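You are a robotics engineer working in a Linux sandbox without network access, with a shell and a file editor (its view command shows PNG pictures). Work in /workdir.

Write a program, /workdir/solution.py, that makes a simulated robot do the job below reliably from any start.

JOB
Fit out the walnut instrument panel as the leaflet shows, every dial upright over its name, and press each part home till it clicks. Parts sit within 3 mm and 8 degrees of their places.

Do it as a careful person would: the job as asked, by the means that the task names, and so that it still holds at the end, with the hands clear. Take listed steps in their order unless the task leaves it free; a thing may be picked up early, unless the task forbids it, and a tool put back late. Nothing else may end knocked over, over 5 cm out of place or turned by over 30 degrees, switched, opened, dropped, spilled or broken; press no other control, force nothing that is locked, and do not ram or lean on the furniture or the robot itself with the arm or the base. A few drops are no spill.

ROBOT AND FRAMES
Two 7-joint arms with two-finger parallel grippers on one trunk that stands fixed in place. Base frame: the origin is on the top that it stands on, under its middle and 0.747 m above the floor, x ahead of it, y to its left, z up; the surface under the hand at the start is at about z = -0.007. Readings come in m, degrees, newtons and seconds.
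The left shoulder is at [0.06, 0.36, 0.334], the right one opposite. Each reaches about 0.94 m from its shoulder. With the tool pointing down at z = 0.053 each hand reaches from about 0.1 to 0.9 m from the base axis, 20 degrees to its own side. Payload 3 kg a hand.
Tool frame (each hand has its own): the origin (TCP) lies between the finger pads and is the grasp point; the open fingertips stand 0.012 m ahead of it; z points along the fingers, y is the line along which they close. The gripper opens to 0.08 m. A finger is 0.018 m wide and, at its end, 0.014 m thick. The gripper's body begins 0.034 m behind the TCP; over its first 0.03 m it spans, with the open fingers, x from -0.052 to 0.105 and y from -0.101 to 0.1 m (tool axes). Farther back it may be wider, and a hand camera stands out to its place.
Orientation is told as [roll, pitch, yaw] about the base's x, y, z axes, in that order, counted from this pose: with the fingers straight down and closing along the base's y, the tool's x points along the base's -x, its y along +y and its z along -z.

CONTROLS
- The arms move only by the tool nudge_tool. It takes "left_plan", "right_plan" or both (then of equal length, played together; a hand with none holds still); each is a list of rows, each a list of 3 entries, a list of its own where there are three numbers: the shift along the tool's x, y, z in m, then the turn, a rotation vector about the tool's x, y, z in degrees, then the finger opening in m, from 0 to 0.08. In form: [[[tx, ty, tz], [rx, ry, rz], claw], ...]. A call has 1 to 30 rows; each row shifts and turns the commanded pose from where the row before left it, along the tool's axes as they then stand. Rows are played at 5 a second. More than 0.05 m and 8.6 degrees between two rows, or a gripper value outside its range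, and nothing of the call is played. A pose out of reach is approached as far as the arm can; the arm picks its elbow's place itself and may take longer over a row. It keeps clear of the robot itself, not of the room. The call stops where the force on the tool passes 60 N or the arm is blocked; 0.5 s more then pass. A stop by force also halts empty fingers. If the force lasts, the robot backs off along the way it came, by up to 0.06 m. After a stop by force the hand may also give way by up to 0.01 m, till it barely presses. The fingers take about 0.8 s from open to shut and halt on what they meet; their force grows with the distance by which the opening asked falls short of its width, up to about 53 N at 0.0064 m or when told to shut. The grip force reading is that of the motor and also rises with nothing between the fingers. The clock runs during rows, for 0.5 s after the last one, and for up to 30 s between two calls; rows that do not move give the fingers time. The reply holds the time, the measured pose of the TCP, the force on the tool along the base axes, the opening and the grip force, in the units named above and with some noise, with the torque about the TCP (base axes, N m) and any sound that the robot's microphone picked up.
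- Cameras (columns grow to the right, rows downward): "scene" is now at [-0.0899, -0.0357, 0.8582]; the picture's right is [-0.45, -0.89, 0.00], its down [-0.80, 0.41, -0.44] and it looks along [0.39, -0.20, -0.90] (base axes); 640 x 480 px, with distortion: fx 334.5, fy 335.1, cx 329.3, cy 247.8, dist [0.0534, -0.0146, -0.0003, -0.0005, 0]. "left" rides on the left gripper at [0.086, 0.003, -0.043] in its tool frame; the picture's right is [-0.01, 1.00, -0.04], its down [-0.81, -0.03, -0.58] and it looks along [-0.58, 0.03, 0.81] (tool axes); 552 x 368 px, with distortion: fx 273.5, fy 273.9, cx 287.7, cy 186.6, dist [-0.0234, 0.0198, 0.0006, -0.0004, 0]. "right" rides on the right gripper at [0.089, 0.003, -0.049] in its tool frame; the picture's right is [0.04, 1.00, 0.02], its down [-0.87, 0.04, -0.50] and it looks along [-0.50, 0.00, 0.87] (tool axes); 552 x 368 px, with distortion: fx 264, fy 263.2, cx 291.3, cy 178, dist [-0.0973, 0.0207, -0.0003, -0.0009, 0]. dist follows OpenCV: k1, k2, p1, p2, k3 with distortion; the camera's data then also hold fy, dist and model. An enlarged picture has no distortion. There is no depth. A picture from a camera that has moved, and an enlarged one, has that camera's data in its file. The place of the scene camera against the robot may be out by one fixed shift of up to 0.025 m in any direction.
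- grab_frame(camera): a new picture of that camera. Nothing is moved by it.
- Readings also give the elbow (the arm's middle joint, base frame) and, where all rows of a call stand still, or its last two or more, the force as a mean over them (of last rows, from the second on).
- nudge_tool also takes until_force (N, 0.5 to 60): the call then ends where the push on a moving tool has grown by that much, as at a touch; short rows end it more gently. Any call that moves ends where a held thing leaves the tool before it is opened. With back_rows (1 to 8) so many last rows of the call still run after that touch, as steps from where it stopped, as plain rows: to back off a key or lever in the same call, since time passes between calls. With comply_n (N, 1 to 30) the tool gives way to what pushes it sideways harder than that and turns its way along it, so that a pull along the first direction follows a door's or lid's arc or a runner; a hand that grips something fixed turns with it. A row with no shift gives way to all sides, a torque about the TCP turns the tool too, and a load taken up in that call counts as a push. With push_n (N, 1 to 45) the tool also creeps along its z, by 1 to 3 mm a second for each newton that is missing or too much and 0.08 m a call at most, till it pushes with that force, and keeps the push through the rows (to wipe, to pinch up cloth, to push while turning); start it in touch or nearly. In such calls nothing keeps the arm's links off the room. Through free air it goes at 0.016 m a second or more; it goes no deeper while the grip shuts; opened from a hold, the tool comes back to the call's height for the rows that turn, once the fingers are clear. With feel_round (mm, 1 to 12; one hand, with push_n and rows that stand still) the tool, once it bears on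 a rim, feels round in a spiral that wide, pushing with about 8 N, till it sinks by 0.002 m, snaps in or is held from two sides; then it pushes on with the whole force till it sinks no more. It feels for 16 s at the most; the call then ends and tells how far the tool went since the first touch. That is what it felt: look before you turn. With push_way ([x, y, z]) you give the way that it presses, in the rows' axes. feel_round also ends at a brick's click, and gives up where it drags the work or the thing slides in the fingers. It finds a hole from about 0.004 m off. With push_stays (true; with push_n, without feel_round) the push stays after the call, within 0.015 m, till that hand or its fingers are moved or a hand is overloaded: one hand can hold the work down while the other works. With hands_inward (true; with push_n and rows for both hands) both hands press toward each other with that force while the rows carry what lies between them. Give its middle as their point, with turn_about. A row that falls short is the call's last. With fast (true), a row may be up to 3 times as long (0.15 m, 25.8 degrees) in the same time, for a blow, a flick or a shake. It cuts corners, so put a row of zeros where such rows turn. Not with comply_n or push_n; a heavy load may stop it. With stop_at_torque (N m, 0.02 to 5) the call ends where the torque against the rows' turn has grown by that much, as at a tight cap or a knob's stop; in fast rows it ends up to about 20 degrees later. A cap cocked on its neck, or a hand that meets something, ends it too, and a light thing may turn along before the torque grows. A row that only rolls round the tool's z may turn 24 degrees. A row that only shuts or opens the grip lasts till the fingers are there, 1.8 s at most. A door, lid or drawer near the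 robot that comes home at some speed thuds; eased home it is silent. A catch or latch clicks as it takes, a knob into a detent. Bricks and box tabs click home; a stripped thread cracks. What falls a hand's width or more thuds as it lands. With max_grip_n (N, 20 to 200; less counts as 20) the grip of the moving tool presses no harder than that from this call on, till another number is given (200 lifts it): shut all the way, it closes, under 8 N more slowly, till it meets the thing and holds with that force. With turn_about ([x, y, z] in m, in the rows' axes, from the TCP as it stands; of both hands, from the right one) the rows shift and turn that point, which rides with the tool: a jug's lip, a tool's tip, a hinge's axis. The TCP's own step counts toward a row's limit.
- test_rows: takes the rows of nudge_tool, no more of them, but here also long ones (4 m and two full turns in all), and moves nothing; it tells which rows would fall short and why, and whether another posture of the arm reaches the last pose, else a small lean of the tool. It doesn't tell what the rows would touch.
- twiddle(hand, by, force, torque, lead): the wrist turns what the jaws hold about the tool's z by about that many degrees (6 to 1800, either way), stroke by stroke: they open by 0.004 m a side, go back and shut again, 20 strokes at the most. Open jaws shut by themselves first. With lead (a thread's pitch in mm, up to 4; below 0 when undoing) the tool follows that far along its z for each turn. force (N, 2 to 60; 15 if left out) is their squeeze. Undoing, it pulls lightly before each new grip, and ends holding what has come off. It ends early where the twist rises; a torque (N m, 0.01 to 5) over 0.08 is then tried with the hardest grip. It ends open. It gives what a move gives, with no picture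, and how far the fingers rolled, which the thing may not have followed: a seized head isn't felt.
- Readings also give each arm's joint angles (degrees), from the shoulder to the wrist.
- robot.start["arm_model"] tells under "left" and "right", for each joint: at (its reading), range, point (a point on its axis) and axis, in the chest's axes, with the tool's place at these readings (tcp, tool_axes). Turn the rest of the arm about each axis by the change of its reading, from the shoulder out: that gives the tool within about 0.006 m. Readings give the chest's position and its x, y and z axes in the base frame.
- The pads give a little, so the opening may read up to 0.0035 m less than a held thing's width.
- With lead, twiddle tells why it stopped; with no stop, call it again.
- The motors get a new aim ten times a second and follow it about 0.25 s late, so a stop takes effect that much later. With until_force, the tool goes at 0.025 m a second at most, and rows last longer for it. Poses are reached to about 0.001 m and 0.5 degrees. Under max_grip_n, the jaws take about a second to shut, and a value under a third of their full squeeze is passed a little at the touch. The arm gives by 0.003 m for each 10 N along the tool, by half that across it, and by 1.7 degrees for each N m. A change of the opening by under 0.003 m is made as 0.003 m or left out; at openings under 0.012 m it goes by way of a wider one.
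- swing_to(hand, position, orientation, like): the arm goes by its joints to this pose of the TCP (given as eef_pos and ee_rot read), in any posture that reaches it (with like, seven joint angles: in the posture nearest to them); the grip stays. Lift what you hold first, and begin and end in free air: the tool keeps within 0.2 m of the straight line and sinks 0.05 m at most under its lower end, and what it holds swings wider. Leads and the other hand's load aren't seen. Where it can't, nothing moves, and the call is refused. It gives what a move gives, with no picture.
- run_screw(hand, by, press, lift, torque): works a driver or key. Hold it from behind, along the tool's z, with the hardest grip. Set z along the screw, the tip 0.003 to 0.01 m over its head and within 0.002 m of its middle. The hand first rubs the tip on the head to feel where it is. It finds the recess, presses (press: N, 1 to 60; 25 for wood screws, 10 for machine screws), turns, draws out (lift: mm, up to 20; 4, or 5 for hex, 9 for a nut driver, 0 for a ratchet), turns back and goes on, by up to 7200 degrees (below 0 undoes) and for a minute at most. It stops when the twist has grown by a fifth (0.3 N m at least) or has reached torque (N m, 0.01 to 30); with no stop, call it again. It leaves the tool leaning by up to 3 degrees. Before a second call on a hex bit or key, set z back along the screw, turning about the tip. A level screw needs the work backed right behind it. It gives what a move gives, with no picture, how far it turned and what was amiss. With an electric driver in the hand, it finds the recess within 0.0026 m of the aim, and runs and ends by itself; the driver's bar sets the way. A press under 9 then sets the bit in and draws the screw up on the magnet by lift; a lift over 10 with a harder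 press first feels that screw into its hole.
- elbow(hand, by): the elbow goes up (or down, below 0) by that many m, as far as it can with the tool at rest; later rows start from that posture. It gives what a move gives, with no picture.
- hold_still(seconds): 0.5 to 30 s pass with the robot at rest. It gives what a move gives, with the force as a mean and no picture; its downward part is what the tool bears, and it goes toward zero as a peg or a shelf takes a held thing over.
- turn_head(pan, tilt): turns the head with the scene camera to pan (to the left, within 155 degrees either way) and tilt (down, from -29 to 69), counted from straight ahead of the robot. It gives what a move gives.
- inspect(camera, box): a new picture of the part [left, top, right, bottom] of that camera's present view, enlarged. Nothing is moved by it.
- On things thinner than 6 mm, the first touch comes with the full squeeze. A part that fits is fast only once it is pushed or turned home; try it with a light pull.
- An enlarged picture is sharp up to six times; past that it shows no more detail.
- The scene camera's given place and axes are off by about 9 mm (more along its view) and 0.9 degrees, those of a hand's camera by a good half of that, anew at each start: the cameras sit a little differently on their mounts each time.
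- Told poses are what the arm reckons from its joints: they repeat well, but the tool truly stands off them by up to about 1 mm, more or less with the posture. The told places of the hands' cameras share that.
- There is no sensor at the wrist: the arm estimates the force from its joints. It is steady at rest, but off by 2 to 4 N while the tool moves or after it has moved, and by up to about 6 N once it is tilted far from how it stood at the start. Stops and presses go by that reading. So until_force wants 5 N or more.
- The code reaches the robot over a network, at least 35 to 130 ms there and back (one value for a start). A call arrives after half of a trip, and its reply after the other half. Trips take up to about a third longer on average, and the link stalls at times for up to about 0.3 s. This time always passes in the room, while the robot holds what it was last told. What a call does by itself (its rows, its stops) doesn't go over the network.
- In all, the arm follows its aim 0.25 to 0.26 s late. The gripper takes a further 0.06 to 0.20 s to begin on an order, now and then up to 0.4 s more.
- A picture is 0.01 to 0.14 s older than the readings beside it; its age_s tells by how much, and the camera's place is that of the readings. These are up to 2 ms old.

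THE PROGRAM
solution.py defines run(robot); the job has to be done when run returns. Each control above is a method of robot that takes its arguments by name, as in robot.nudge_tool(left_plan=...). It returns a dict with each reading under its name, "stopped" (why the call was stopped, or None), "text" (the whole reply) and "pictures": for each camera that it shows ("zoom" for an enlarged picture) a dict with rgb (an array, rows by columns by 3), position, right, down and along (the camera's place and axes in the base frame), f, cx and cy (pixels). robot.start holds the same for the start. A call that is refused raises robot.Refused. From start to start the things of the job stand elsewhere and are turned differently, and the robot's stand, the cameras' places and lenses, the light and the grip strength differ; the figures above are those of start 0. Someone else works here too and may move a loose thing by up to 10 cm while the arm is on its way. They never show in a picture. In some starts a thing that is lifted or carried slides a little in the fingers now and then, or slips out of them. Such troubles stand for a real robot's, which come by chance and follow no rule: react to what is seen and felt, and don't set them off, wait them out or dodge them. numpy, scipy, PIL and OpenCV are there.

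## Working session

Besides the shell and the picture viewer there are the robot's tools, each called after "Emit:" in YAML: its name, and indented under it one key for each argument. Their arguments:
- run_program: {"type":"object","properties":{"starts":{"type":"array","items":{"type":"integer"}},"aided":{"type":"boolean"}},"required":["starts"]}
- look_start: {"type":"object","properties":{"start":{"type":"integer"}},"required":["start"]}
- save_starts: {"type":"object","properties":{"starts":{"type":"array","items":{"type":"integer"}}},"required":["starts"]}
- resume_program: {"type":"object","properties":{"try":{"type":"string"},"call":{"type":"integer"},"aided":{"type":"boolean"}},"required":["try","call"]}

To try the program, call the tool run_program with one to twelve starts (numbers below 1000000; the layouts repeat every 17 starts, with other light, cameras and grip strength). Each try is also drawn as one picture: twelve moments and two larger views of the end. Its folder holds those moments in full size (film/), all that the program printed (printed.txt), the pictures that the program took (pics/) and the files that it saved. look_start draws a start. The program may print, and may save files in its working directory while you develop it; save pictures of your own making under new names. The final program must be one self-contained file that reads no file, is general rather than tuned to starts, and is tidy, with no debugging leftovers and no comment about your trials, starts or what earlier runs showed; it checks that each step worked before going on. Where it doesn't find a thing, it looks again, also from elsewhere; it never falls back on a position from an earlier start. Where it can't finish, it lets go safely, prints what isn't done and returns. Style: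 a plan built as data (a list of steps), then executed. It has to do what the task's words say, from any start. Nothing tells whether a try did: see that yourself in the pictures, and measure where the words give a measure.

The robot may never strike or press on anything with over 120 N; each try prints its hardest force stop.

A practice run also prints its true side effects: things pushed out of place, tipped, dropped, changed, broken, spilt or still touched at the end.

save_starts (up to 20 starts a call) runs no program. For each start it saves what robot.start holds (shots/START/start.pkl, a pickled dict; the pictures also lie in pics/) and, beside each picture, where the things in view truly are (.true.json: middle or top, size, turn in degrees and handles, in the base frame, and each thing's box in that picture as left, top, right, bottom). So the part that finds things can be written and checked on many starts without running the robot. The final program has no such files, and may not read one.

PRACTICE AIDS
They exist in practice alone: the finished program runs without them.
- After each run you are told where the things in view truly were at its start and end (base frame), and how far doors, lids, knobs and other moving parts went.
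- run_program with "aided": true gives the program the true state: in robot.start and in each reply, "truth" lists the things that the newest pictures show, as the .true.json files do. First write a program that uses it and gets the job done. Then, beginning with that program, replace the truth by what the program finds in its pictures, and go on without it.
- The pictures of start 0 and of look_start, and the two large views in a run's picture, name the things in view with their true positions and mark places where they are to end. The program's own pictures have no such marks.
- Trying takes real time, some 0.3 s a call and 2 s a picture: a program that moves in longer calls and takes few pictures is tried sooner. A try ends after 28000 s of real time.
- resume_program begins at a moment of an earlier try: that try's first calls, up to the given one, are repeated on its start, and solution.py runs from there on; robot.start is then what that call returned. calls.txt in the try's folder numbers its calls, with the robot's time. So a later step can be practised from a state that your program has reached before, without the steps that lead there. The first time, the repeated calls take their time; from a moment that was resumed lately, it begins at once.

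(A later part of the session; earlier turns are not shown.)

```bash
cd /workdir && cat dev/src/35_stereo.py dev/src/40_room.py dev/src/50_plan.py
```

```text
# ---------------------------------------------------------------- what stands on the bench

def contrast(view):
    """The picture's fine detail, whatever the exposure."""
    light = np.log(view.smooth(0.8) + 25)
    return light - cv2.GaussianBlur(light, (0, 0), 2.5)


def pixel_grid(view):
    return np.stack(np.meshgrid(*map(np.arange, view.size)), -1).astype(float)


def edge_points(view, others, table):
    """Points in the room for the edges of a view: each at the height where the other views agree."""
    rays = view.rays(pixel_grid(view))
    detail = contrast(view)
    energy = np.sqrt(cv2.blur((detail ** 2).mean(-1), (3, 3)))
    usable = ndimage.binary_erosion(view.past_fingers(rays), iterations=6) & (rays[..., 2] < -0.5)
    usable &= energy > max(0.012, 2.5 * np.median(energy))
    rows, columns = (3 * index for index in np.nonzero(usable[::3, ::3]))
    down, across = (step.ravel() for step in np.mgrid[-4:5:2, -4:5:2])
    window = rows[:, None] + down, columns[:, None] + across
    patch = unit(detail[window].reshape(len(rows), -1))
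    fan = rays[rows[:, None] + [0, 1, 0], columns[:, None] + [0, 0, 1]]
    fan = fan / -fan[..., 2:]
    above = view.position[2] - table
    drops = 1 / np.linspace(1 / (above + 0.02), 1 / (above - 0.33), 90)
    scores = np.full((len(others), len(drops), len(rows)), np.nan, np.float32)
    for score, other in zip(scores, others):
        image = contrast(other)
        shown = ndimage.binary_erosion(other.past_fingers(other.rays(pixel_grid(other))), iterations=5).astype(np.float32)
        for index, drop in enumerate(drops):
            pixels = other.project(view.position + fan * drop).astype(np.float32)
            inside = look_up(shown, pixels[:, 0]) > 0.5
            middle, below, beside = np.moveaxis(pixels[inside, :, None], 1, 0)
            seen = look_up(image, middle + down[:, None] * (below - middle) + across[:, None] * (beside - middle))
            score[index, inside] = np.einsum("ij,ij->i", unit(seen.reshape(len(seen), 75)), patch[inside])
    ranked = -np.sort(-np.nan_to_num(scores, nan=0.45), axis=0)
    merit = ranked[:3].mean(0)
    best = merit.argmax(0)
    rival = np.where(np.abs(np.arange(len(drops))[:, None] - best) > 4, merit, -1).max(0)
    sure = (merit.max(0) > 0.7) & (1 - merit.max(0) < 0.7 * (1 - rival))
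    return (view.position + fan[:, 0] * drops[best, None])[sure]


def standing_points(views, table):
    """Points on whatever rises above the table, each found from at least two views."""
    clouds = []
    for view in views:
        others = sorted(views, key=lambda other: np.linalg.norm(other.position - view.position))
        others = [other for other in others if np.linalg.norm(other.position - view.position) > 0.03][:4]
        points = edge_points(view, others, table)
        clouds.append(points[points[:, 2] > table + 0.012])
    points = np.vstack(clouds)
    counts = [cKDTree(cloud).query_ball_point(points, 0.012, return_length=True) for cloud in clouds]
    return points[(np.array(counts) >= 3).sum(0) >= 2]


# ---------------------------------------------------------------- free room
# A body is an array of points; it stands for their outline from above, filled up to the highest of them.

WALL = 0.425        # metres behind the middle of the panel
TALLEST = 0.3       # nothing on the bench is taller


def shoulder_bodies(limbs):
    outline = np.vstack([arc(0.074, 0.1, 0, 60, 5), [0, 0.1, 0.1], [-0.16, 0.1, 0.1]])
    return [limb.shoulder + np.vstack([outline, outline * [1, -1, 1]]) for limb in limbs]


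def panel_bodies(panel):
    """The panel, its stand and the wall behind them."""
    bodies = [corners(*PANEL_SIZE, 0), corners(466, 146, 0), corners(486, 198, 10 - PANEL_HEIGHT),
              corners(3000, 600, 1000, 300 + WALL / panel.scale / MM)]
    bodies += [corners(22, 24, 9, 39.5) + [u, 0, 0] for u in (-222.5, 222.5)]
    bodies += [arc(3, KNOB.mouth) + [*seat, 0] for seat in KNOB_SEATS]
    return [panel.at(*body.T) for body in bodies]


def leaflet_plane(points, panel):
    """The pose of the sheet that leans behind the panel (x along its foot, y up its face), and the points on it."""
    u, v, w = panel.local(points).T
    behind = points[(np.abs(u) < 300) & (v > 100) & (v < 380) & (w > -10)]
    if len(behind) < 100:
        raise Trouble("the leaflet cannot be made out")
    trials = np.random.default_rng(0).choice(behind, (300, 3))
    normals = unit(np.cross(trials[:, 1] - trials[:, 0], trials[:, 2] - trials[:, 0]))
    close = np.abs(behind @ normals.T - (trials[:, 0] * normals).sum(1)) < 0.004
    sheet = behind[close[:, np.argmax(close.sum(0) * (np.abs(normals @ turn_z(panel.yaw)[:, 1]) > 0.5))]]
    middle = sheet.mean(0)
    normal = np.linalg.svd(sheet - middle, full_matrices=False)[2][2]
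    normal = normal * np.sign(normal[2])
    along = unit(np.cross(UP, normal))
    slope = np.cross(normal, along)
    return (middle - slope * (middle[2] - panel.table) / slope[2], np.column_stack([along, slope, normal])), sheet


def leaflet_bodies(points, views, panel):
    """The leaflet as a flight of steps; its sides lie where the white of the paper ends."""
    pose, sheet = leaflet_plane(points, panel)
    sides = []
    for rough, inward in zip(np.percentile(moved(sheet, inverted(pose))[:, 0], [1, 99]), (1, -1)):
        strip = level_grid((rough - 0.03, rough + 0.03), (0.03, 0.17), 0, MM)
        grid = moved(strip, pose)
        steps = sum(np.gradient(np.log(view.colours(grid).mean(-1) + 25), axis=0) * view.shows(grid) for view in views)
        sides.append(strip[np.argmax(inward * steps.sum(1)), 0, 0] - inward * 2 * MM)
    length = np.ptp(sides) / np.sqrt(2) + 0.01
    back = moved(np.array([[x, length, -0.01] for x in sides]), pose) * [1, 1, 0]
    return [np.vstack([moved(np.array([[x, y, 2 * MM] for x in sides]), pose), back]) for y in np.arange(0, length, 0.004)]


def clutter_bodies(points, known):
    """Posts for those of the points that belong to none of the known bodies."""
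    posts = np.unique(points[points[:, 2] < TALLEST].round(2), axis=0).tolist()
    for body in known:
        hull = cv2.convexHull(body[:, :2].astype(np.float32))
        posts = [post for post in posts if cv2.pointPolygonTest(hull, post[:2], True) < -0.03]
    return [post + arc(0.018, 0.02, count=8) for post in posts]


class Room:
    """How high things stand over each spot of the bench, once for each of a series of margins round them."""

    CORNER, SPACING, SHAPE = np.array([-0.3, -1.3]), 0.002, (750, 1300)
    WIDENINGS = (3, 3, 5, 5, 9)                     # these add up to margins of 2, 4, 8, 12 and 20 mm
    CROWDING = (np.inf, 3.0, 1.5, 0.6, 0.25)        # what it costs to come within each of them

    def __init__(self, floor, bodies):
        heights = np.full(self.SHAPE, floor, np.float32)
        for body in sorted(bodies, key=lambda body: body[:, 2].max()):
            hull = cv2.convexHull(((body[:, :2] - self.CORNER) / self.SPACING).astype(np.float32))
            fill(heights, hull[:, 0, ::-1], float(body[:, 2].max()))
        self.bare = heights <= floor + MM
        self.layers = []
        for size in self.WIDENINGS:
            heights = cv2.dilate(heights, cv2.getStructuringElement(cv2.MORPH_ELLIPSE, (size, size)))
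            self.layers.append(heights.ravel())

    def cells(self, points):
        return np.ravel_multi_index(np.round((points[:, :2] - self.CORNER) / self.SPACING).astype(int).T, self.SHAPE, mode="clip")

    def gaps(self, points):
        """How far each point is from the nearest thing, as seen from above."""
        return cv2.distanceTransform(self.bare.astype(np.uint8), cv2.DIST_L2, 5).ravel()[self.cells(points)] * self.SPACING

    def depths(self, points):
        """For each margin: how far the points would have to rise to be clear."""
        cells = self.cells(points)
        return np.array([(layer[cells] - points[:, 2]).max() for layer in self.layers])

    def crowding(self, points):
        return float(np.max(self.CROWDING, where=self.depths(points) > 0, initial=0))

    def lift(self, points):
        """How far the points should rise to pass by, with room to spare where that is cheap."""
        depths = self.depths(points) + 0.018
        return max(depths[1], min(depths[-1], depths[1] + 0.15), 0)


def level_route(limb, start, goal):
    """Poses from start to goal that keep off the arm's own shoulder and turn the way the wrist allows."""
    ends = np.array([limb.flange(pose) - limb.shoulder for pose in (start, goal)])[:, :2]
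    angles = np.array([tool_angles(pose[1]) for pose in (start, goal)])
    easy = -45 * np.sign(limb.shoulder[1])
    angles[:, 0] = easy + wrap(angles[:, 0] - bearing(ends) - easy)
    count = int(max(np.linalg.norm(ends[1] - ends[0]) / 0.015, np.ptp(angles, axis=0).max() / 6)) + 2
    radii = np.minimum(np.linalg.norm(ends, axis=1), 0.36)
    poses = []
    for share in np.linspace(0, 1, count):
        blend = np.array([1 - share, share])
        spot = blend @ ends
        spot = unit(spot) * max(np.linalg.norm(spot), blend @ radii)
        yaw, pitch, roll = blend @ angles
        axes = tool_axes(yaw + bearing(spot), pitch, roll)
        position = np.r_[limb.shoulder[:2] + spot + limb.length * axes[:2, 2], blend @ [start[0][2], goal[0][2]]]
        poses.append((position, axes))
    return poses


def arched(poses, lifts):
    """The poses raised into one arch that gives each at least its lift."""
    heights = np.array([pose[0][2] for pose in poses])
    needed = ndimage.maximum_filter1d(np.where(np.array(lifts) > 0, heights + lifts, 0), 5)
    needed = np.maximum(needed, heights)
    arch = np.minimum(np.maximum.accumulate(needed), np.maximum.accumulate(needed[::-1])[::-1])
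    return [raised(pose, lift) for pose, lift in zip(poses, arch - heights)]


# ---------------------------------------------------------------- choosing poses

def shell(low, high, spacing):
    """Points on the faces of a box."""
    grid = np.stack(np.meshgrid(*(np.linspace(a, b, int((b - a) / spacing) + 2) for a, b in zip(low, high))), -1)
    return grid[((grid == low) | (grid == high)).any(-1)]


WRIST = np.vstack([arc(radius, side, 0, 342, 20) for radius, side in ((46, -50), (48, 0), (48, 50), (48, 100), (27, 127))]) * MM


class Hand:
    """A gripper at one opening, with what it holds: the room it takes up and the poses that suit it."""

    def __init__(self, arms, name, opening, load=()):
        self.limb, self.bases = arms.limb[name], [limb.shoulder for limb in arms.limb.values()]
        y, eye = opening / 2 / MM, arms.eye[name] / MM
        half = np.vstack([shell((-9, y, -8), (9, y + 15, 12), 4),
                          shell((-10.5, y + 8, -17), (10.5, y + 21, -8), 6),
                          shell((-10.5, y + 10, -35), (10.5, y + 27, -17), 6),
                          shell((-23, 0, -115), (23, 103, -31), 9),
                          shell((-53, 0, -86), (0, 18, -44), 9),
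                          shell((0, 0, -100), (eye[0] + 28, 21, eye[2] + 11), 9),
                          shell((-34, 0, -150), (34, 90, -108), 15),
                          *(arc(47, z, 0, 180, 10) for z in range(-280, -100, 25))]) * MM
        self.points = np.vstack([half, half * [1, -1, 1], *load])

    def bulk(self, pose, posture, swivels=(-7, 7)):
        """Points on the gripper and on the forearm, which may stand turned about the tool by these angles."""
        points = moved(self.points, pose)
        if posture is None:
            return points
        (elbow, wrist, _), flange, along = posture, self.limb.flange(pose), pose[1][:, 2]
        outward = unit(flange - wrist)
        housing = wrist - flange + WRIST @ [along, outward, np.cross(along, outward) * np.sign(self.limb.shoulder[1])]
        housing = flange + np.vstack(housing @ turn_about(np.outer(np.radians(swivels), along)))
        forearm = np.vstack([housing + share * (elbow - wrist) for share in (0, 0.2, 0.45)])
        return np.vstack([points, forearm[apart(forearm, self.limb.shoulder) > 0.22]])

    def lift(self, room, pose):
        """How far to raise a pose to pass there, however the elbow has sagged."""
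        return room.lift(self.bulk(pose, self.limb.posture(pose), (-45, -22, 0, 22, 45)))

    def strain(self, room, pose):
        """What speaks against a pose: 0 for an easy one with room all round, infinite for an impossible one."""
        radius = apart(self.limb.flange(pose), self.limb.shoulder)
        posture = self.limb.posture(pose) if 0.285 < radius < 0.78 else None
        if posture is None:
            return np.inf
        slack = self.limb.slack(posture[2])
        if slack[6] < 12 or slack[3:].min() < 5:
            return np.inf
        bulk = self.bulk(pose, posture)
        worries = [(0.34 - radius) / 0.012, (radius - 0.7) / 0.03, (40 - slack[6]) / 10, (20 - slack[4:6].min()) / 5]
        worries += [(0.11 - apart(bulk[bulk[:, 2] < 0.125], base).min(initial=1)) / 0.004
                    for base in self.bases if apart(pose[0], base) < 0.24]
        return np.maximum(worries, 0).sum() + room.crowding(bulk)

    def route(self, room, start, goal):
        """The legs of a way that rises, passes over everything and comes straight down on the goal."""
        def arch(*stops):
            poses = [pose for pair in zip(stops, stops[1:]) for pose in level_route(self.limb, *pair)]
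            return arched(poses, [self.lift(room, pose) for pose in poses])

        def crown(poses):
            return max(pose[0][2] for pose in poses)

        if apart(start[0], goal[0]) < 0.01 and np.allclose(start[1], goal[1], atol=0.1):
            return [start, [raised(goal, crown([start, goal]) - goal[0][2])], goal]
        poses = arch(start, goal)
        if crown(poses) > max(crown([start, goal]) + 0.05, 0.25):
            detour = arch(start, *(self.limb.drawn_in(pose, 0.45) for pose in (start, goal)), goal)
            poses = detour if crown(detour) < crown(poses) - 0.03 else poses
        return [poses[0], poses, goal]


LEANS = (0, 8, 16, 23, 30, 35, 40, 45, -8, -15, -22)
TO_TAKE, TO_LET_GO = 0.011, 0.006       # how much wider than a part the fingers open


@dataclass
class Transfer:
    """One way to take a part and set it down elsewhere."""
    cost: float
    hand: str
    part: Part
    goal: tuple     # the part's pose as it is let go
    grip: tuple     # the tool's pose in the part's own frame
    spin: float     # how far the grip is turned about the part when it is taken
    width: float
    opening: float


def lowest_edge(axes):
    """From the TCP to the middle of the fingertips' lowest edge, or of their ends where those lie level."""
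    return axes @ [-0.009 * np.sign(axes[2, 0]) * (abs(axes[2, 0]) > 0.05), 0, 0.012]


def grip_at(depth, turn, lean, roll=0.0):
    axes = tool_axes(turn, lean, roll)
    return (-depth - lowest_edge(axes)[2]) * UP, axes


def seat_pose(kind, seat, panel, short=0.0):
    """The pose of a part in its seat, `short` nominal millimetres from home."""
    return panel.at(*seat, kind.seated + short), turn_z(panel.yaw)


class Planner:
    """Weighs the ways to move one part, in a room that does not hold it."""

    def __init__(self, arms, room, panel, kind):
        self.arms, self.room, self.panel, self.kind = arms, room, panel, kind
        self.scale = panel.scale * MM

    def width(self, turn):
        return np.ptp(self.kind.points @ turn_z(turn)[:, 1]) * self.scale

    def transfers(self, part, goals, styles, leans=LEANS):
        """For each hand and grip, the easiest way to one of the goals, which are (cost, pose).

        A style is (cost, nominal depth, roll, skew); the closing fingers turn a part square that they meet askew.
        """
        spins = np.arange(0, 360, self.kind.symmetry or 15)
        turns = np.arange(0, max(self.kind.symmetry, 1), 90 if self.kind.symmetry == 180 else 15)
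        least, best = min([cost for cost, _ in goals], default=np.inf), 1e9
        for (extra, depth, roll, skew), name, turn in itertools.product(sorted(styles), HANDS, turns):
            width = self.width(turn)
            opening = min(self.width(turn + skew) + TO_TAKE, OPEN)
            taking, leaving = Hand(self.arms, name, opening), Hand(self.arms, name, width + TO_LET_GO)
            for lean in leans:
                awkward = extra + max(lean / 14, -lean / 10)
                if least + awkward > best + 1.5:
                    continue
                grip = grip_at(depth * self.scale, turn, lean, roll)
                picks = self.feasible(taking, grip, [(0, part.pose)], spins + skew)
                sets = self.feasible(leaving, grip, goals, spins) if picks else []
                now = tool_angles(self.arms.aim[name][1])[0]
                ways = [(first + second + (abs(wrap(here - now)) + abs(wrap(there - here))) / 250, spin, goal)
                        for (first, here, spin, _), (second, there, _, goal) in itertools.product(picks, sets)]
                if ways:
                    cost, spin, goal = min(ways, key=lambda way: way[0])
                    best = min(best, cost + awkward)
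                    yield Transfer(cost + awkward, name, part, goal, grip, spin, width, opening)

    def feasible(self, hand, grip, places, spins):
        """The cost, the tool's yaw, the spin and the part's pose for each place and spin that the hand can reach."""
        found = []
        for (extra, pose), spin in itertools.product(places, spins):
            tool = composed(spun(pose, spin), grip)
            cost = extra + hand.strain(self.room, tool)
            if np.isfinite(cost):
                found.append((cost, bearing(-tool[1][:, 0]), spin, spun(pose, spin)))
        return found

    def to_seat(self, part, seat):
        """A part is let go before the fingers meet the panel, or earlier still where its neighbours leave no room."""
        kind, ways = self.kind, []
        for rank, depth in enumerate(kind.holds):
            short = max(depth + 1.2 - kind.seated, 0)
            goals = [(more / 3, seat_pose(kind, seat, self.panel, short + more)) for more in (0, 6) if short + more < kind.stem - 7]
            ways += self.transfers(part, goals, [(2 * rank, depth, 0, 0)])
        return sorted(ways, key=lambda way: way.cost)

    def free_spots(self, count):
        """Places on the table, well clear of everything and handy for both arms."""
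        spots = level_grid((0.25, 0.56), (-0.7, 0.7), self.panel.table + self.kind.length * self.scale, 0.02).reshape(-1, 3)
        spots = spots[np.abs(self.panel.local(spots)[:, 0]) < 470]
        reach = np.array([np.abs(apart(spots, limb.shoulder) - 0.47) for limb in self.arms.limb.values()])
        gaps = self.room.gaps(spots)
        merit = np.where(gaps > self.kind.radius * self.scale + 0.025, np.minimum(gaps, 0.1) - 0.2 * reach.min(0), -np.inf)
        for _ in range(count):
            if np.isfinite(merit.max()):
                yield spots[merit.argmax()]
                merit[apart(spots, spots[merit.argmax()]) < 0.15] = -np.inf

    def by_way_of_table(self, part, seat):
        """Ways to set the part down where it can be taken afresh; their costs include the way on to the seat."""
        kind, goals = self.kind, []
        for spot, yaw in itertools.product(self.free_spots(5), np.arange(0, max(kind.symmetry, 1), kind.symmetry / 4 or 1)):
            stop = Part(kind, (spot, turn_z(self.panel.yaw + yaw)))
            goals += [(way.cost, stop.pose) for way in self.to_seat(stop, seat)[:1]]
        skews = (0, -12, 12, -24, 24) if kind.symmetry == 180 else (0,)
        holds = [(rank, depth, 0) for rank, depth in enumerate(kind.holds)]
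        holds += [(1.5 + abs(roll) / 6, kind.holds[-1] - 4, roll) for roll in (0, -9, 9)]
        styles = [(abs(skew) / 24 + extra, depth, roll, skew) for skew in skews for extra, depth, roll in holds]
        return sorted(self.transfers(part, goals, styles, LEANS + (52, 60)), key=lambda way: way.cost)
```

```bash
cd /workdir && cat dev/src/60_place.py dev/src/70_job.py dev/src/90_run.py
```

```text
# ---------------------------------------------------------------- the workplace

SCAN = [(360, -70, 42), (260, -70, 42), (260, -10, 34), (360, -10, 34),      # u and v of the camera, the hand's pitch
        (360, 70, 18), (260, 70, 18), (260, 150, 10), (360, 150, 10)]
LAID_OUT = {"left": [FUEL, OIL, CLOCK, WATER, VOLTS, FERRULE, PULL], "right": [*JEWELS, *ROCKERS, KNOB, KNOB]}


class Workplace:
    """Knows what stands where, finds it out with the hands' cameras and moves the hands clear of it."""

    def __init__(self, arms):
        self.arms = arms
        self.panel = None
        self.fixtures = shoulder_bodies(arms.limb.values())
        self.loose, self.blocks, self.fitted = [], {}, {}
        self.room = Room(TALLEST + 0.03, self.fixtures)
        self.working = None

    def bodies(self, but=None):
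        parts = (*self.loose, *self.blocks.values(), *self.fitted.values())
        return self.fixtures + [part.body(self.panel.scale) for part in parts if part is not but]

    def room_without(self, part=None):
        return Room(self.panel.table, self.bodies(part))

    def make_way_for(self, name):
        if self.working not in (None, name):
            self.park(self.working)

    def travel(self, name, goal, load=(), settle=2):
        """Brings a hand to a pose from above. Beside tall things, the elbow is set right before it comes down."""
        def arrives(pose):
            there = arms.move(name, *hand.route(self.room, arms.aim[name], pose), step=0.025 if load else 0.045, settle=settle)
            if arms.reading["stopped"]:
                raise Trouble(f"the {name} hand was {arms.reading['stopped']}")
            there = there or np.linalg.norm(arms.pose(name)[0] - pose[0]) < 3 * MM
            arms.raise_elbow(name, 0.1 if there and not tight else 0.025)
            return there

        arms = self.arms
        self.make_way_for(name)
        self.working = name
        hand = Hand(arms, name, max(arms.opening[name], arms.width(name)), load)
        lift = hand.lift(self.room, goal)
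        tight = lift > min(self.room.lift(moved(hand.points, goal)), 0.1)
        stops = [raised(goal, lift), goal] if tight and apart(arms.aim[name][0], goal[0]) > 0.01 else [goal]
        for stop in stops:
            if not (arrives(stop) or arrives(stop)):
                raise Trouble(f"the {name} hand cannot reach that far")

    def park(self, name, settle=0):
        """Takes a hand out of the way, high over its own side of the bench."""
        arms, rest = self.arms, (np.array([0.31, 0.43 * SIDE[name], 0.7]), tool_axes(0, 18))
        for _ in range(4):
            try:
                self.travel(name, rest, settle=settle)
                self.working = None
                return
            except Trouble:
                if arms.pose(name)[0][2] > TALLEST + 0.08:
                    arms.swing(name, rest)
                else:
                    arms.work_free(name)
        raise Trouble(f"the {name} arm is caught")

    def face(self, name, target, distance, yaw, pitch):
        """Brings a camera to bear on the target, as near to this yaw and pitch as is easy; tells whether it could."""
        arms = self.arms
        hand, options = Hand(arms, name, OPEN), []
        for turn, tilt in itertools.product(range(-180, 180, 15), (-10, 0, 10, 20)):
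            wanted = arms.sighting(name, target, distance, tool_axes(yaw + turn, pitch + tilt))
            pose = hand.limb.drawn_in(wanted, 0.66)
            shortfall = np.linalg.norm(pose[0] - wanted[0])
            options.append((abs(turn) / 30 + abs(tilt) / 10 + shortfall / 0.05 + 2 * hand.strain(self.room, pose), pose))
        cost, pose = min(options, key=lambda option: option[0])
        if np.isinf(cost):
            return False
        arms.opening[name] = OPEN
        try:
            self.travel(name, pose)
        except Trouble:
            return False
        return True

    def overlook(self):
        """Finds the panel roughly, from the places where the hands wait."""
        spots = []
        for name in sorted(HANDS, key=lambda name: SIDE[name] * self.arms.pose(name)[0][1]):
            self.park(name, settle=2)
            spots.append(spot_panel(self.arms.picture(name)))
        _, self.panel = max(spots, key=lambda spot: spot[0])

    def scan_side(self, name):
        """Plain and enlarged pictures of the bench on this hand's side of the panel."""
        panel, side = self.panel, -SIDE[name]
        for u, v, pitch in SCAN:
            if self.face(name, panel.at(side * u, v) * [1, 1, 0] + 0.54 * UP, 0, panel.yaw + 90, pitch):
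                region = corners(350, 300, -40, 1.5 * v + 10) + [side * 325, 0, 0]
                yield self.arms.picture(name), self.arms.enlarged(name, panel.at(*region.T))

    def sight_panel(self, name, stations):
        """Pictures of the panel's holes from stations given as (turn from the arm's direction, pitch, distance)."""
        panel, shoulder = self.panel, self.arms.limb[name].shoulder
        u = min((-100, 0, 100), key=lambda u: abs(apart(panel.at(u, 0), shoulder) - 0.45))
        target = panel.at(u, -15)
        for turn, pitch, distance in stations:
            if self.face(name, target, distance, bearing(target - shoulder) - SIDE[name] * turn, pitch):
                yield self.arms.enlarged(name, panel.at(*(corners(120 + 310 * distance, 400 * distance + 30, 0, -15) + [u, 0, 0]).T))
                if distance < 0.3:
                    yield self.arms.picture(name)

    def calibrate(self, views, doubts):
        for doubt in doubts:
            self.panel, counts = adjust(self.panel, self.arms.mount, views, doubt)
        return min(counts.values())

    def survey(self):
        """Measures the panel and the cameras' mounts, and finds the parts and whatever else stands about."""
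        self.overlook()
        wide, near, holes = [], [], []
        for name in HANDS:
            for plain, enlarged in self.scan_side(name):
                wide.append(plain)
                near.append(enlarged)
            holes += self.sight_panel(name, [(-60, 22, 0.44), (-10, 10, 0.42), (50, 22, 0.44)])
        self.calibrate(holes, (0.02, 0.012))
        self.calibrate(holes + near + wide, (0.006, 0.002))
        points = standing_points(wide, self.panel.table)
        self.furnish(points, wide)
        local = self.panel.local(points)
        for name in HANDS[::-1]:
            holes += self.sight_panel(name, [(70, 8, 0.17), (0, 35, 0.19), (-60, 8, 0.17)])
        if self.calibrate(holes + near + wide, (0.004, 0.0015)) < 25:
            raise Trouble("too few of the panel's holes were seen")
        for name, kinds in LAID_OUT.items():
            self.take_stock(kinds, [view for view in near if view.hand == name],
                            sorted((-130 * SIDE[name], -540 * SIDE[name])), (-250, 420))
        self.furnish(self.panel.at(*local.T), wide)

    def furnish(self, points, views):
        panel = self.panel
        self.fixtures = shoulder_bodies(self.arms.limb.values()) + panel_bodies(panel) + leaflet_bodies(points, views, panel)
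        self.fixtures += clutter_bodies(points, self.bodies())
        self.room = self.room_without()

    def take_stock(self, kinds, views, u_range, v_range):
        if views:
            parts = find_parts(kinds, views, self.panel, u_range, v_range, self.loose)
            self.loose += parts
            self.blocks.update(find_blocks(parts, views, self.panel))

    def missing(self):
        kinds = [kind for kinds in LAID_OUT.values() for kind in kinds]
        for part in (*self.loose, *self.fitted.values()):
            kinds.remove(part.kind)
        return kinds

    def look_round(self, spot):
        """Finds afresh the parts that stood round a spot, and any missing ones that stand there now."""
        arms, panel = self.arms, self.panel
        name = min(HANDS, key=lambda name: abs(apart(spot, arms.limb[name].shoulder) - 0.35))
        u, v, _ = panel.local(spot)
        views = [arms.enlarged(name, panel.at(*(corners(300, 300, -40) + [u + du, v + dv, 0]).T))
                 for du, dv, _ in corners(110, 110, 0)
                 if self.face(name, panel.at(u + du, v + dv) * [1, 1, 0] + 0.54 * UP, 0, panel.yaw + 90, 22)]
        self.loose = [part for part in self.loose if apart(part.pose[0], spot) > 0.12]
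        self.take_stock(self.missing(), views, (u - 220, u + 220), (v - 220, v + 220))
        self.room = self.room_without()


# ---------------------------------------------------------------- handling the parts

FIRM = 52.0                                 # the hardest press, in newtons
GIVE = np.array([0.2, 0.2, 0.28]) * MM      # how far the arm yields to each newton


def round_about(points, margin):
    """The corners of a box round the points."""
    return np.array(list(itertools.product(*zip(points.min(0) - margin, points.max(0) + margin))))


class Handling:
    """Carries out one transfer of a part."""

    def __init__(self, place, way):
        self.place, self.arms, self.panel, self.way = place, place.arms, place.panel, way
        self.name, self.part, self.kind = way.hand, way.part, way.part.kind
        self.scale = place.panel.scale * MM
        self.grip = way.grip
        self.clicks_before = place.arms.clicks

    @property
    def tool(self):
        return self.arms.pose(self.name)

    @property
    def held_pose(self):
        return composed(self.tool, inverted(self.grip))

    @property
    def clicked(self):
        return self.arms.clicks > self.clicks_before

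    def at_pick(self):
        return composed(spun(self.part.pose, self.way.spin), self.way.grip)

    def steep_over(self, pose, point):
        """The pose raised till the camera looks steeply down on the point."""
        eye = moved(self.arms.eye[self.name], pose) - point
        return raised(pose, max(1.9 * np.hypot(*eye[:2]) - eye[2], 0.085))

    def over_pick(self):
        """Two poses straight above the grasp: one for a steep view of the part and one for a close view."""
        grasp, top = self.at_pick(), self.part.pose[0]
        tips = (grasp[0] + lowest_edge(grasp[1]))[2]
        return self.steep_over(grasp, top), raised(grasp, max(top[2] + 0.02, self.panel.table + 0.05) - tips)

    def look_at(self, pieces, pose):
        points = moved(np.vstack([piece.points for piece in pieces]) * self.scale, pose)
        return self.arms.enlarged(self.name, round_about(points, 0.007))

    def over_goal(self, height):
        return composed(raised(self.way.goal, height), self.grip)

    def load(self):
        return [moved(self.kind.points * self.scale, inverted(self.grip))]

    def in_reach(self):
        """Whether the robot itself finds the way open, even with the grasp a little nearer to its body."""
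        self.place.make_way_for(self.name)
        hand, room = Hand(self.arms, self.name, self.way.opening), self.place.room
        position, axes = self.at_pick()
        base = min(hand.bases, key=lambda base: apart(base, position))
        grasp, poses = (position + 3 * MM * unit((base - position) * [1, 1, 0]), axes), []
        for start, goal in ((self.arms.aim[self.name], grasp), (grasp, self.over_goal(0))):
            _, arch, last = hand.route(room, start, goal)
            poses += [*(arch[index] for index in np.linspace(0, len(arch) - 1, 9).astype(int)), last]
        return self.arms.reaches(self.name, poses)

    def take(self):
        arms, name, part = self.arms, self.name, self.part
        arms.opening[name] = self.way.opening
        views = []
        for hover, reach in zip(self.over_pick(), ((5, 5, 0), (1.9, 1.9, 1.9))):
            self.place.travel(name, hover)
            views.append(self.look_at(self.kind.head, part.pose))
            if located(part, self.panel.scale, views[-1:], (5, 5, 0))[1] < 0.25:
                raise Trouble(f"the {self.kind.name} is not where it was")
            part.pose = pose = located(part, self.panel.scale, views, reach)[0]
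        if arms.feel(name, self.at_pick()) > 2.5 * MM:
            raise Trouble(f"the fingers met something on their way to the {self.kind.name}")
        arms.grip(name, 0.0)
        if not self.holds():
            raise Trouble(f"the fingers did not close on the {self.kind.name}")
        planned = inverted(self.way.grip)
        x, _, z = moved(pose[0], inverted(self.tool))
        self.grip = inverted((np.array([x, planned[0][1], z]), planned[1]))

    def check_hold(self):
        """Looks at how the part sits in the fingers, and goes by that from here on."""
        kind, expected = self.kind, self.held_pose
        view = self.look_at(kind.pieces, expected)
        frame = turn_z(bearing(self.tool[1][:, 1]) - 90)
        pose, share = measure(kind.pieces, expected, self.panel.scale, [view], (1, 1, 0.3, 0.5, 1, 0), frame)
        slid, better = measure(kind.pieces, expected, self.panel.scale, [view], (3, 1.5, 8, 0.5, 8, 0), frame)
        if better > max(share + 0.12, 0.45):
            pose = slid
        self.grip = composed(inverted(pose), self.tool)

    def insert(self, seat):
        """Lowers the part into its seat; where it catches on the rim, the hand feels round for the way in."""
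        arms, name, kind = self.arms, self.name, self.kind
        on_rim = self.panel.at(*seat, kind.mouth + kind.length)[2]
        depth = on_rim - self.way.goal[0][2]
        self.place.travel(name, self.over_goal(depth + 0.018), self.load())
        self.check_hold()
        position, axes = self.over_goal(0)
        lowest = composed(self.way.goal, self.way.grip)[0][2]
        for width in (2, 4, 6):
            arms.move(name, self.over_goal(depth + 0.006), step=0.008)
            arms.feel(name, (np.r_[position[:2], lowest], axes), step=0.002)
            if self.held_pose[0][2] > on_rim - 0.004:
                arms.feel_round(name, width)
            if not self.holds():
                raise Trouble(f"the {kind.name} has slipped out of the fingers")
            if self.held_pose[0][2] < on_rim - 0.004:
                return
            arms.move(name, raised(self.tool, 0.006), step=0.008)
        raise Trouble(f"the {kind.name} does not go into its seat")

    def set_down(self, pose):
        clear = 0.015 + 0.03 * (self.kind.stands != self.kind.length)
        self.place.travel(self.name, composed(raised(pose, clear), self.grip), self.load(), settle=0)
        self.arms.feel(self.name, composed(raised(pose, -0.001), self.grip), step=0.002)
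        self.part.pose = pose

    def put_back(self):
        """Sets the part down where it was taken, or else straight below."""
        arms, name = self.arms, self.name
        try:
            self.set_down(spun(self.part.pose, self.way.spin))
        except Trouble:
            arms.feel(name, raised(self.tool, self.panel.table - self.tool[0][2]))

    def holds(self):
        return abs(self.arms.width(self.name) + 1.4 * MM - self.way.width) < 2.5 * MM

    def back_off(self):
        self.arms.grip(self.name, self.way.opening)
        self.arms.move(self.name, raised(self.arms.aim[self.name], 0.04), step=0.015)

    def let_go(self):
        """Opens the fingers and lifts them clear of the part's top."""
        arms, name = self.arms, self.name
        depth = (self.held_pose[0] - self.tool[0] - lowest_edge(self.tool[1]))[2]
        arms.grip(name, max(self.way.width, arms.width(name) + MM) + TO_LET_GO)
        arms.move(name, raised(arms.aim[name], depth + 0.006), step=0.015)

    def set_upright(self, seat):
        """Looks at a dial that lies loose in its seat, and turns it by its bezel if it is askew."""
        arms, name, kind = self.arms, self.name, self.kind
        resting = seat_pose(kind, seat, self.panel, 1.5)
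        self.grip = grip_at(9 * self.scale, *tool_angles(self.way.grip[1]))
        for _ in range(4):
            self.place.travel(name, self.steep_over(composed(resting, self.grip), resting[0]))
            pose, agreement = located(Part(kind, resting), self.panel.scale, [self.look_at(kind.head, resting)], (1, 1, 8))
            askew = np.clip(wrap(bearing(pose[1][:, 0]) - self.panel.yaw), -16, 16)
            if agreement < 0.45 or abs(askew) < 4:
                return
            arms.opening[name] = 2 * kind.radius * self.scale + TO_TAKE
            self.place.travel(name, raised(composed(spun(resting, askew / 2), self.grip), 0.025))
            arms.feel(name, composed(spun(resting, askew / 2), self.grip))
            arms.grip(name, 0.0)
            arms.feel(name, composed(spun(resting, -askew / 2), self.grip), force=20)
            self.let_go()

    def press(self, seat, limit):
        """Presses straight down on the part with the fingertips, harder by steps; tells whether it is home."""
        arms, name, kind = self.arms, self.name, self.kind
        axes = composed(self.way.goal, self.way.grip)[1]
        home = self.panel.at(*seat, kind.seated) - lowest_edge(axes), axes
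        arms.grip(name, 38 * self.scale if kind.symmetry == 360 else 0.0)
        arms.move(name, raised(home, min(self.tool[0][2] - home[0][2], 0.025)), step=0.02)
        idle = arms.force(name)
        arms.feel(name, raised(home, -0.004), step=0.002)
        pushed = np.zeros(3)
        for _ in range(8 if kind.clicks else 4):
            if self.clicked or arms.heard("passed its limit"):
                break
            force = arms.force(name) - idle
            more = np.r_[force[:2], -min(limit - force[2], 15)] * GIVE
            pushed += more
            arms.move(name, (arms.aim[name][0] + more, arms.aim[name][1]), step=0.004)
        proud = self.tool[0][2] - home[0][2]
        arms.move(name, (arms.aim[name][0] - pushed + 0.014 * UP, arms.aim[name][1]), step=0.015)
        return proud < 2.5 * MM and (self.clicked or not kind.clicks)


class Fitter:
    """The steps of the job."""

    def __init__(self, robot):
        self.arms = Arms(robot)
        self.place = Workplace(self.arms)
        self.effort = np.inf        # the highest cost of a way that is worth trying for now
        self.failed = []            # ways that did not work

    def survey(self):
        self.place.survey()

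    def choose(self, kind, seat, may_stop):
        """The easiest transfer that the arm can really make, and whether it ends in the seat."""
        def weight(option):
            cost, way, _ = option
            alike = [1 + 2 * np.allclose(other.grip[1], way.grip[1], atol=0.2) for other in self.failed
                     if other.hand == way.hand and other.part.kind is kind]
            return cost + 0.5 * (way.hand != place.working) + sum(alike)

        place = self.place
        planners = {part: Planner(self.arms, place.room_without(part), place.panel, kind)
                    for part in place.loose if part.kind is kind}
        ways = [(way.cost, way, True) for part, planner in planners.items() for way in planner.to_seat(part, seat)]
        if may_stop and kind.stands == kind.length and min(map(weight, ways), default=np.inf) > 5:
            ways += [(way.cost + 2, way, False) for part, planner in planners.items() for way in planner.by_way_of_table(part, seat)]
        for cost, way, direct in sorted(ways, key=weight)[:25]:
            handling = Handling(place, way)
            if cost < self.effort and handling.in_reach():
                return handling, direct
        raise Trouble(f"no hand can bring the {kind.name} to its seat")

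    def transfer(self, handling, seat):
        """Takes a part to its seat, or without one to the goal of the way; tells whether that worked."""
        place, part = self.place, handling.part
        try:
            handling.take()
        except Trouble:
            handling.back_off()
            place.look_round(part.pose[0])
            return False
        place.room = place.room_without(part)
        try:
            if seat is None:
                handling.set_down(handling.way.goal)
            else:
                handling.insert(seat)
                place.loose.remove(part)
                place.fitted[part.kind, seat] = Part(part.kind, seat_pose(part.kind, seat, place.panel))
            return True
        except Trouble:
            if handling.holds():
                self.failed.append(handling.way)
                handling.put_back()
            return False
        finally:
            dropped = not handling.holds()
            handling.let_go()
            place.room = place.room_without()
            if dropped and part in place.loose:
                place.loose.remove(part)
                place.look_round(handling.tool[0])

    def fit(self, kind, seat):
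        stops = 0
        for _ in range(7):
            handling, direct = self.choose(kind, seat, stops < 3)
            if self.transfer(handling, seat if direct else None):
                if direct:
                    break
                stops += 1
        else:
            raise Trouble(f"the {kind.name} could not be brought into its seat")
        if kind.symmetry == 360 and not handling.clicked:
            handling.set_upright(seat)
        if not (handling.press(seat, FIRM) or handling.press(seat, FIRM + 6)):
            print(f"The {kind.name} was pressed firmly but has not clicked.")

    def withdraw(self):
        self.place.make_way_for(None)


# ---------------------------------------------------------------- the plan

LEAFLET = [([FUEL, OIL, CLOCK, WATER, VOLTS], DIAL_SEATS), (JEWELS, JEWEL_SEATS), (ROCKERS, ROCKER_SEATS),
           ([FERRULE], [CHOKE_SEAT]), ([PULL], [CHOKE_SEAT]), ([KNOB, KNOB], KNOB_SEATS)]
EFFORTS = (6, np.inf, np.inf)


@dataclass
class Step:
    stage: int          # the steps of one stage may be taken in any order
    title: str
    action: callable
    arguments: tuple = ()
    done: bool = False


def make_plan():
    plan = [Step(0, "find the panel and the parts", Fitter.survey)]
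    for stage, (kinds, seats) in enumerate(LEAFLET, 1):
        plan += [Step(stage, f"fit the {kind.name} in seat {number} of its row", Fitter.fit, (kind, seat))
                 for number, (kind, seat) in enumerate(zip(kinds, seats), 1)]
    return plan


def execute(plan, fitter, refused):
    """Takes the stages in order. An awkward or failed step is put off till the rest of its stage is done."""
    for stage in sorted({step.stage for step in plan}):
        steps = [step for step in plan if step.stage == stage]
        for fitter.effort, step in itertools.product(EFFORTS, steps):
            if not step.done:
                try:
                    step.action(fitter, *step.arguments)
                    step.done = True
                except (Trouble, refused) as trouble:
                    print(f"Put off: {step.title}: {trouble}.")
        if not all(step.done for step in steps):
            return


def run(robot):
    plan, fitter = make_plan(), Fitter(robot)
    execute(plan, fitter, robot.Refused)
    closing = [Step(0, "take the hands clear", Fitter.withdraw)]
    execute(closing, fitter, robot.Refused)
    for step in plan + closing:
        if not step.done:
            print(f"Not done: {step.title}.")
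```

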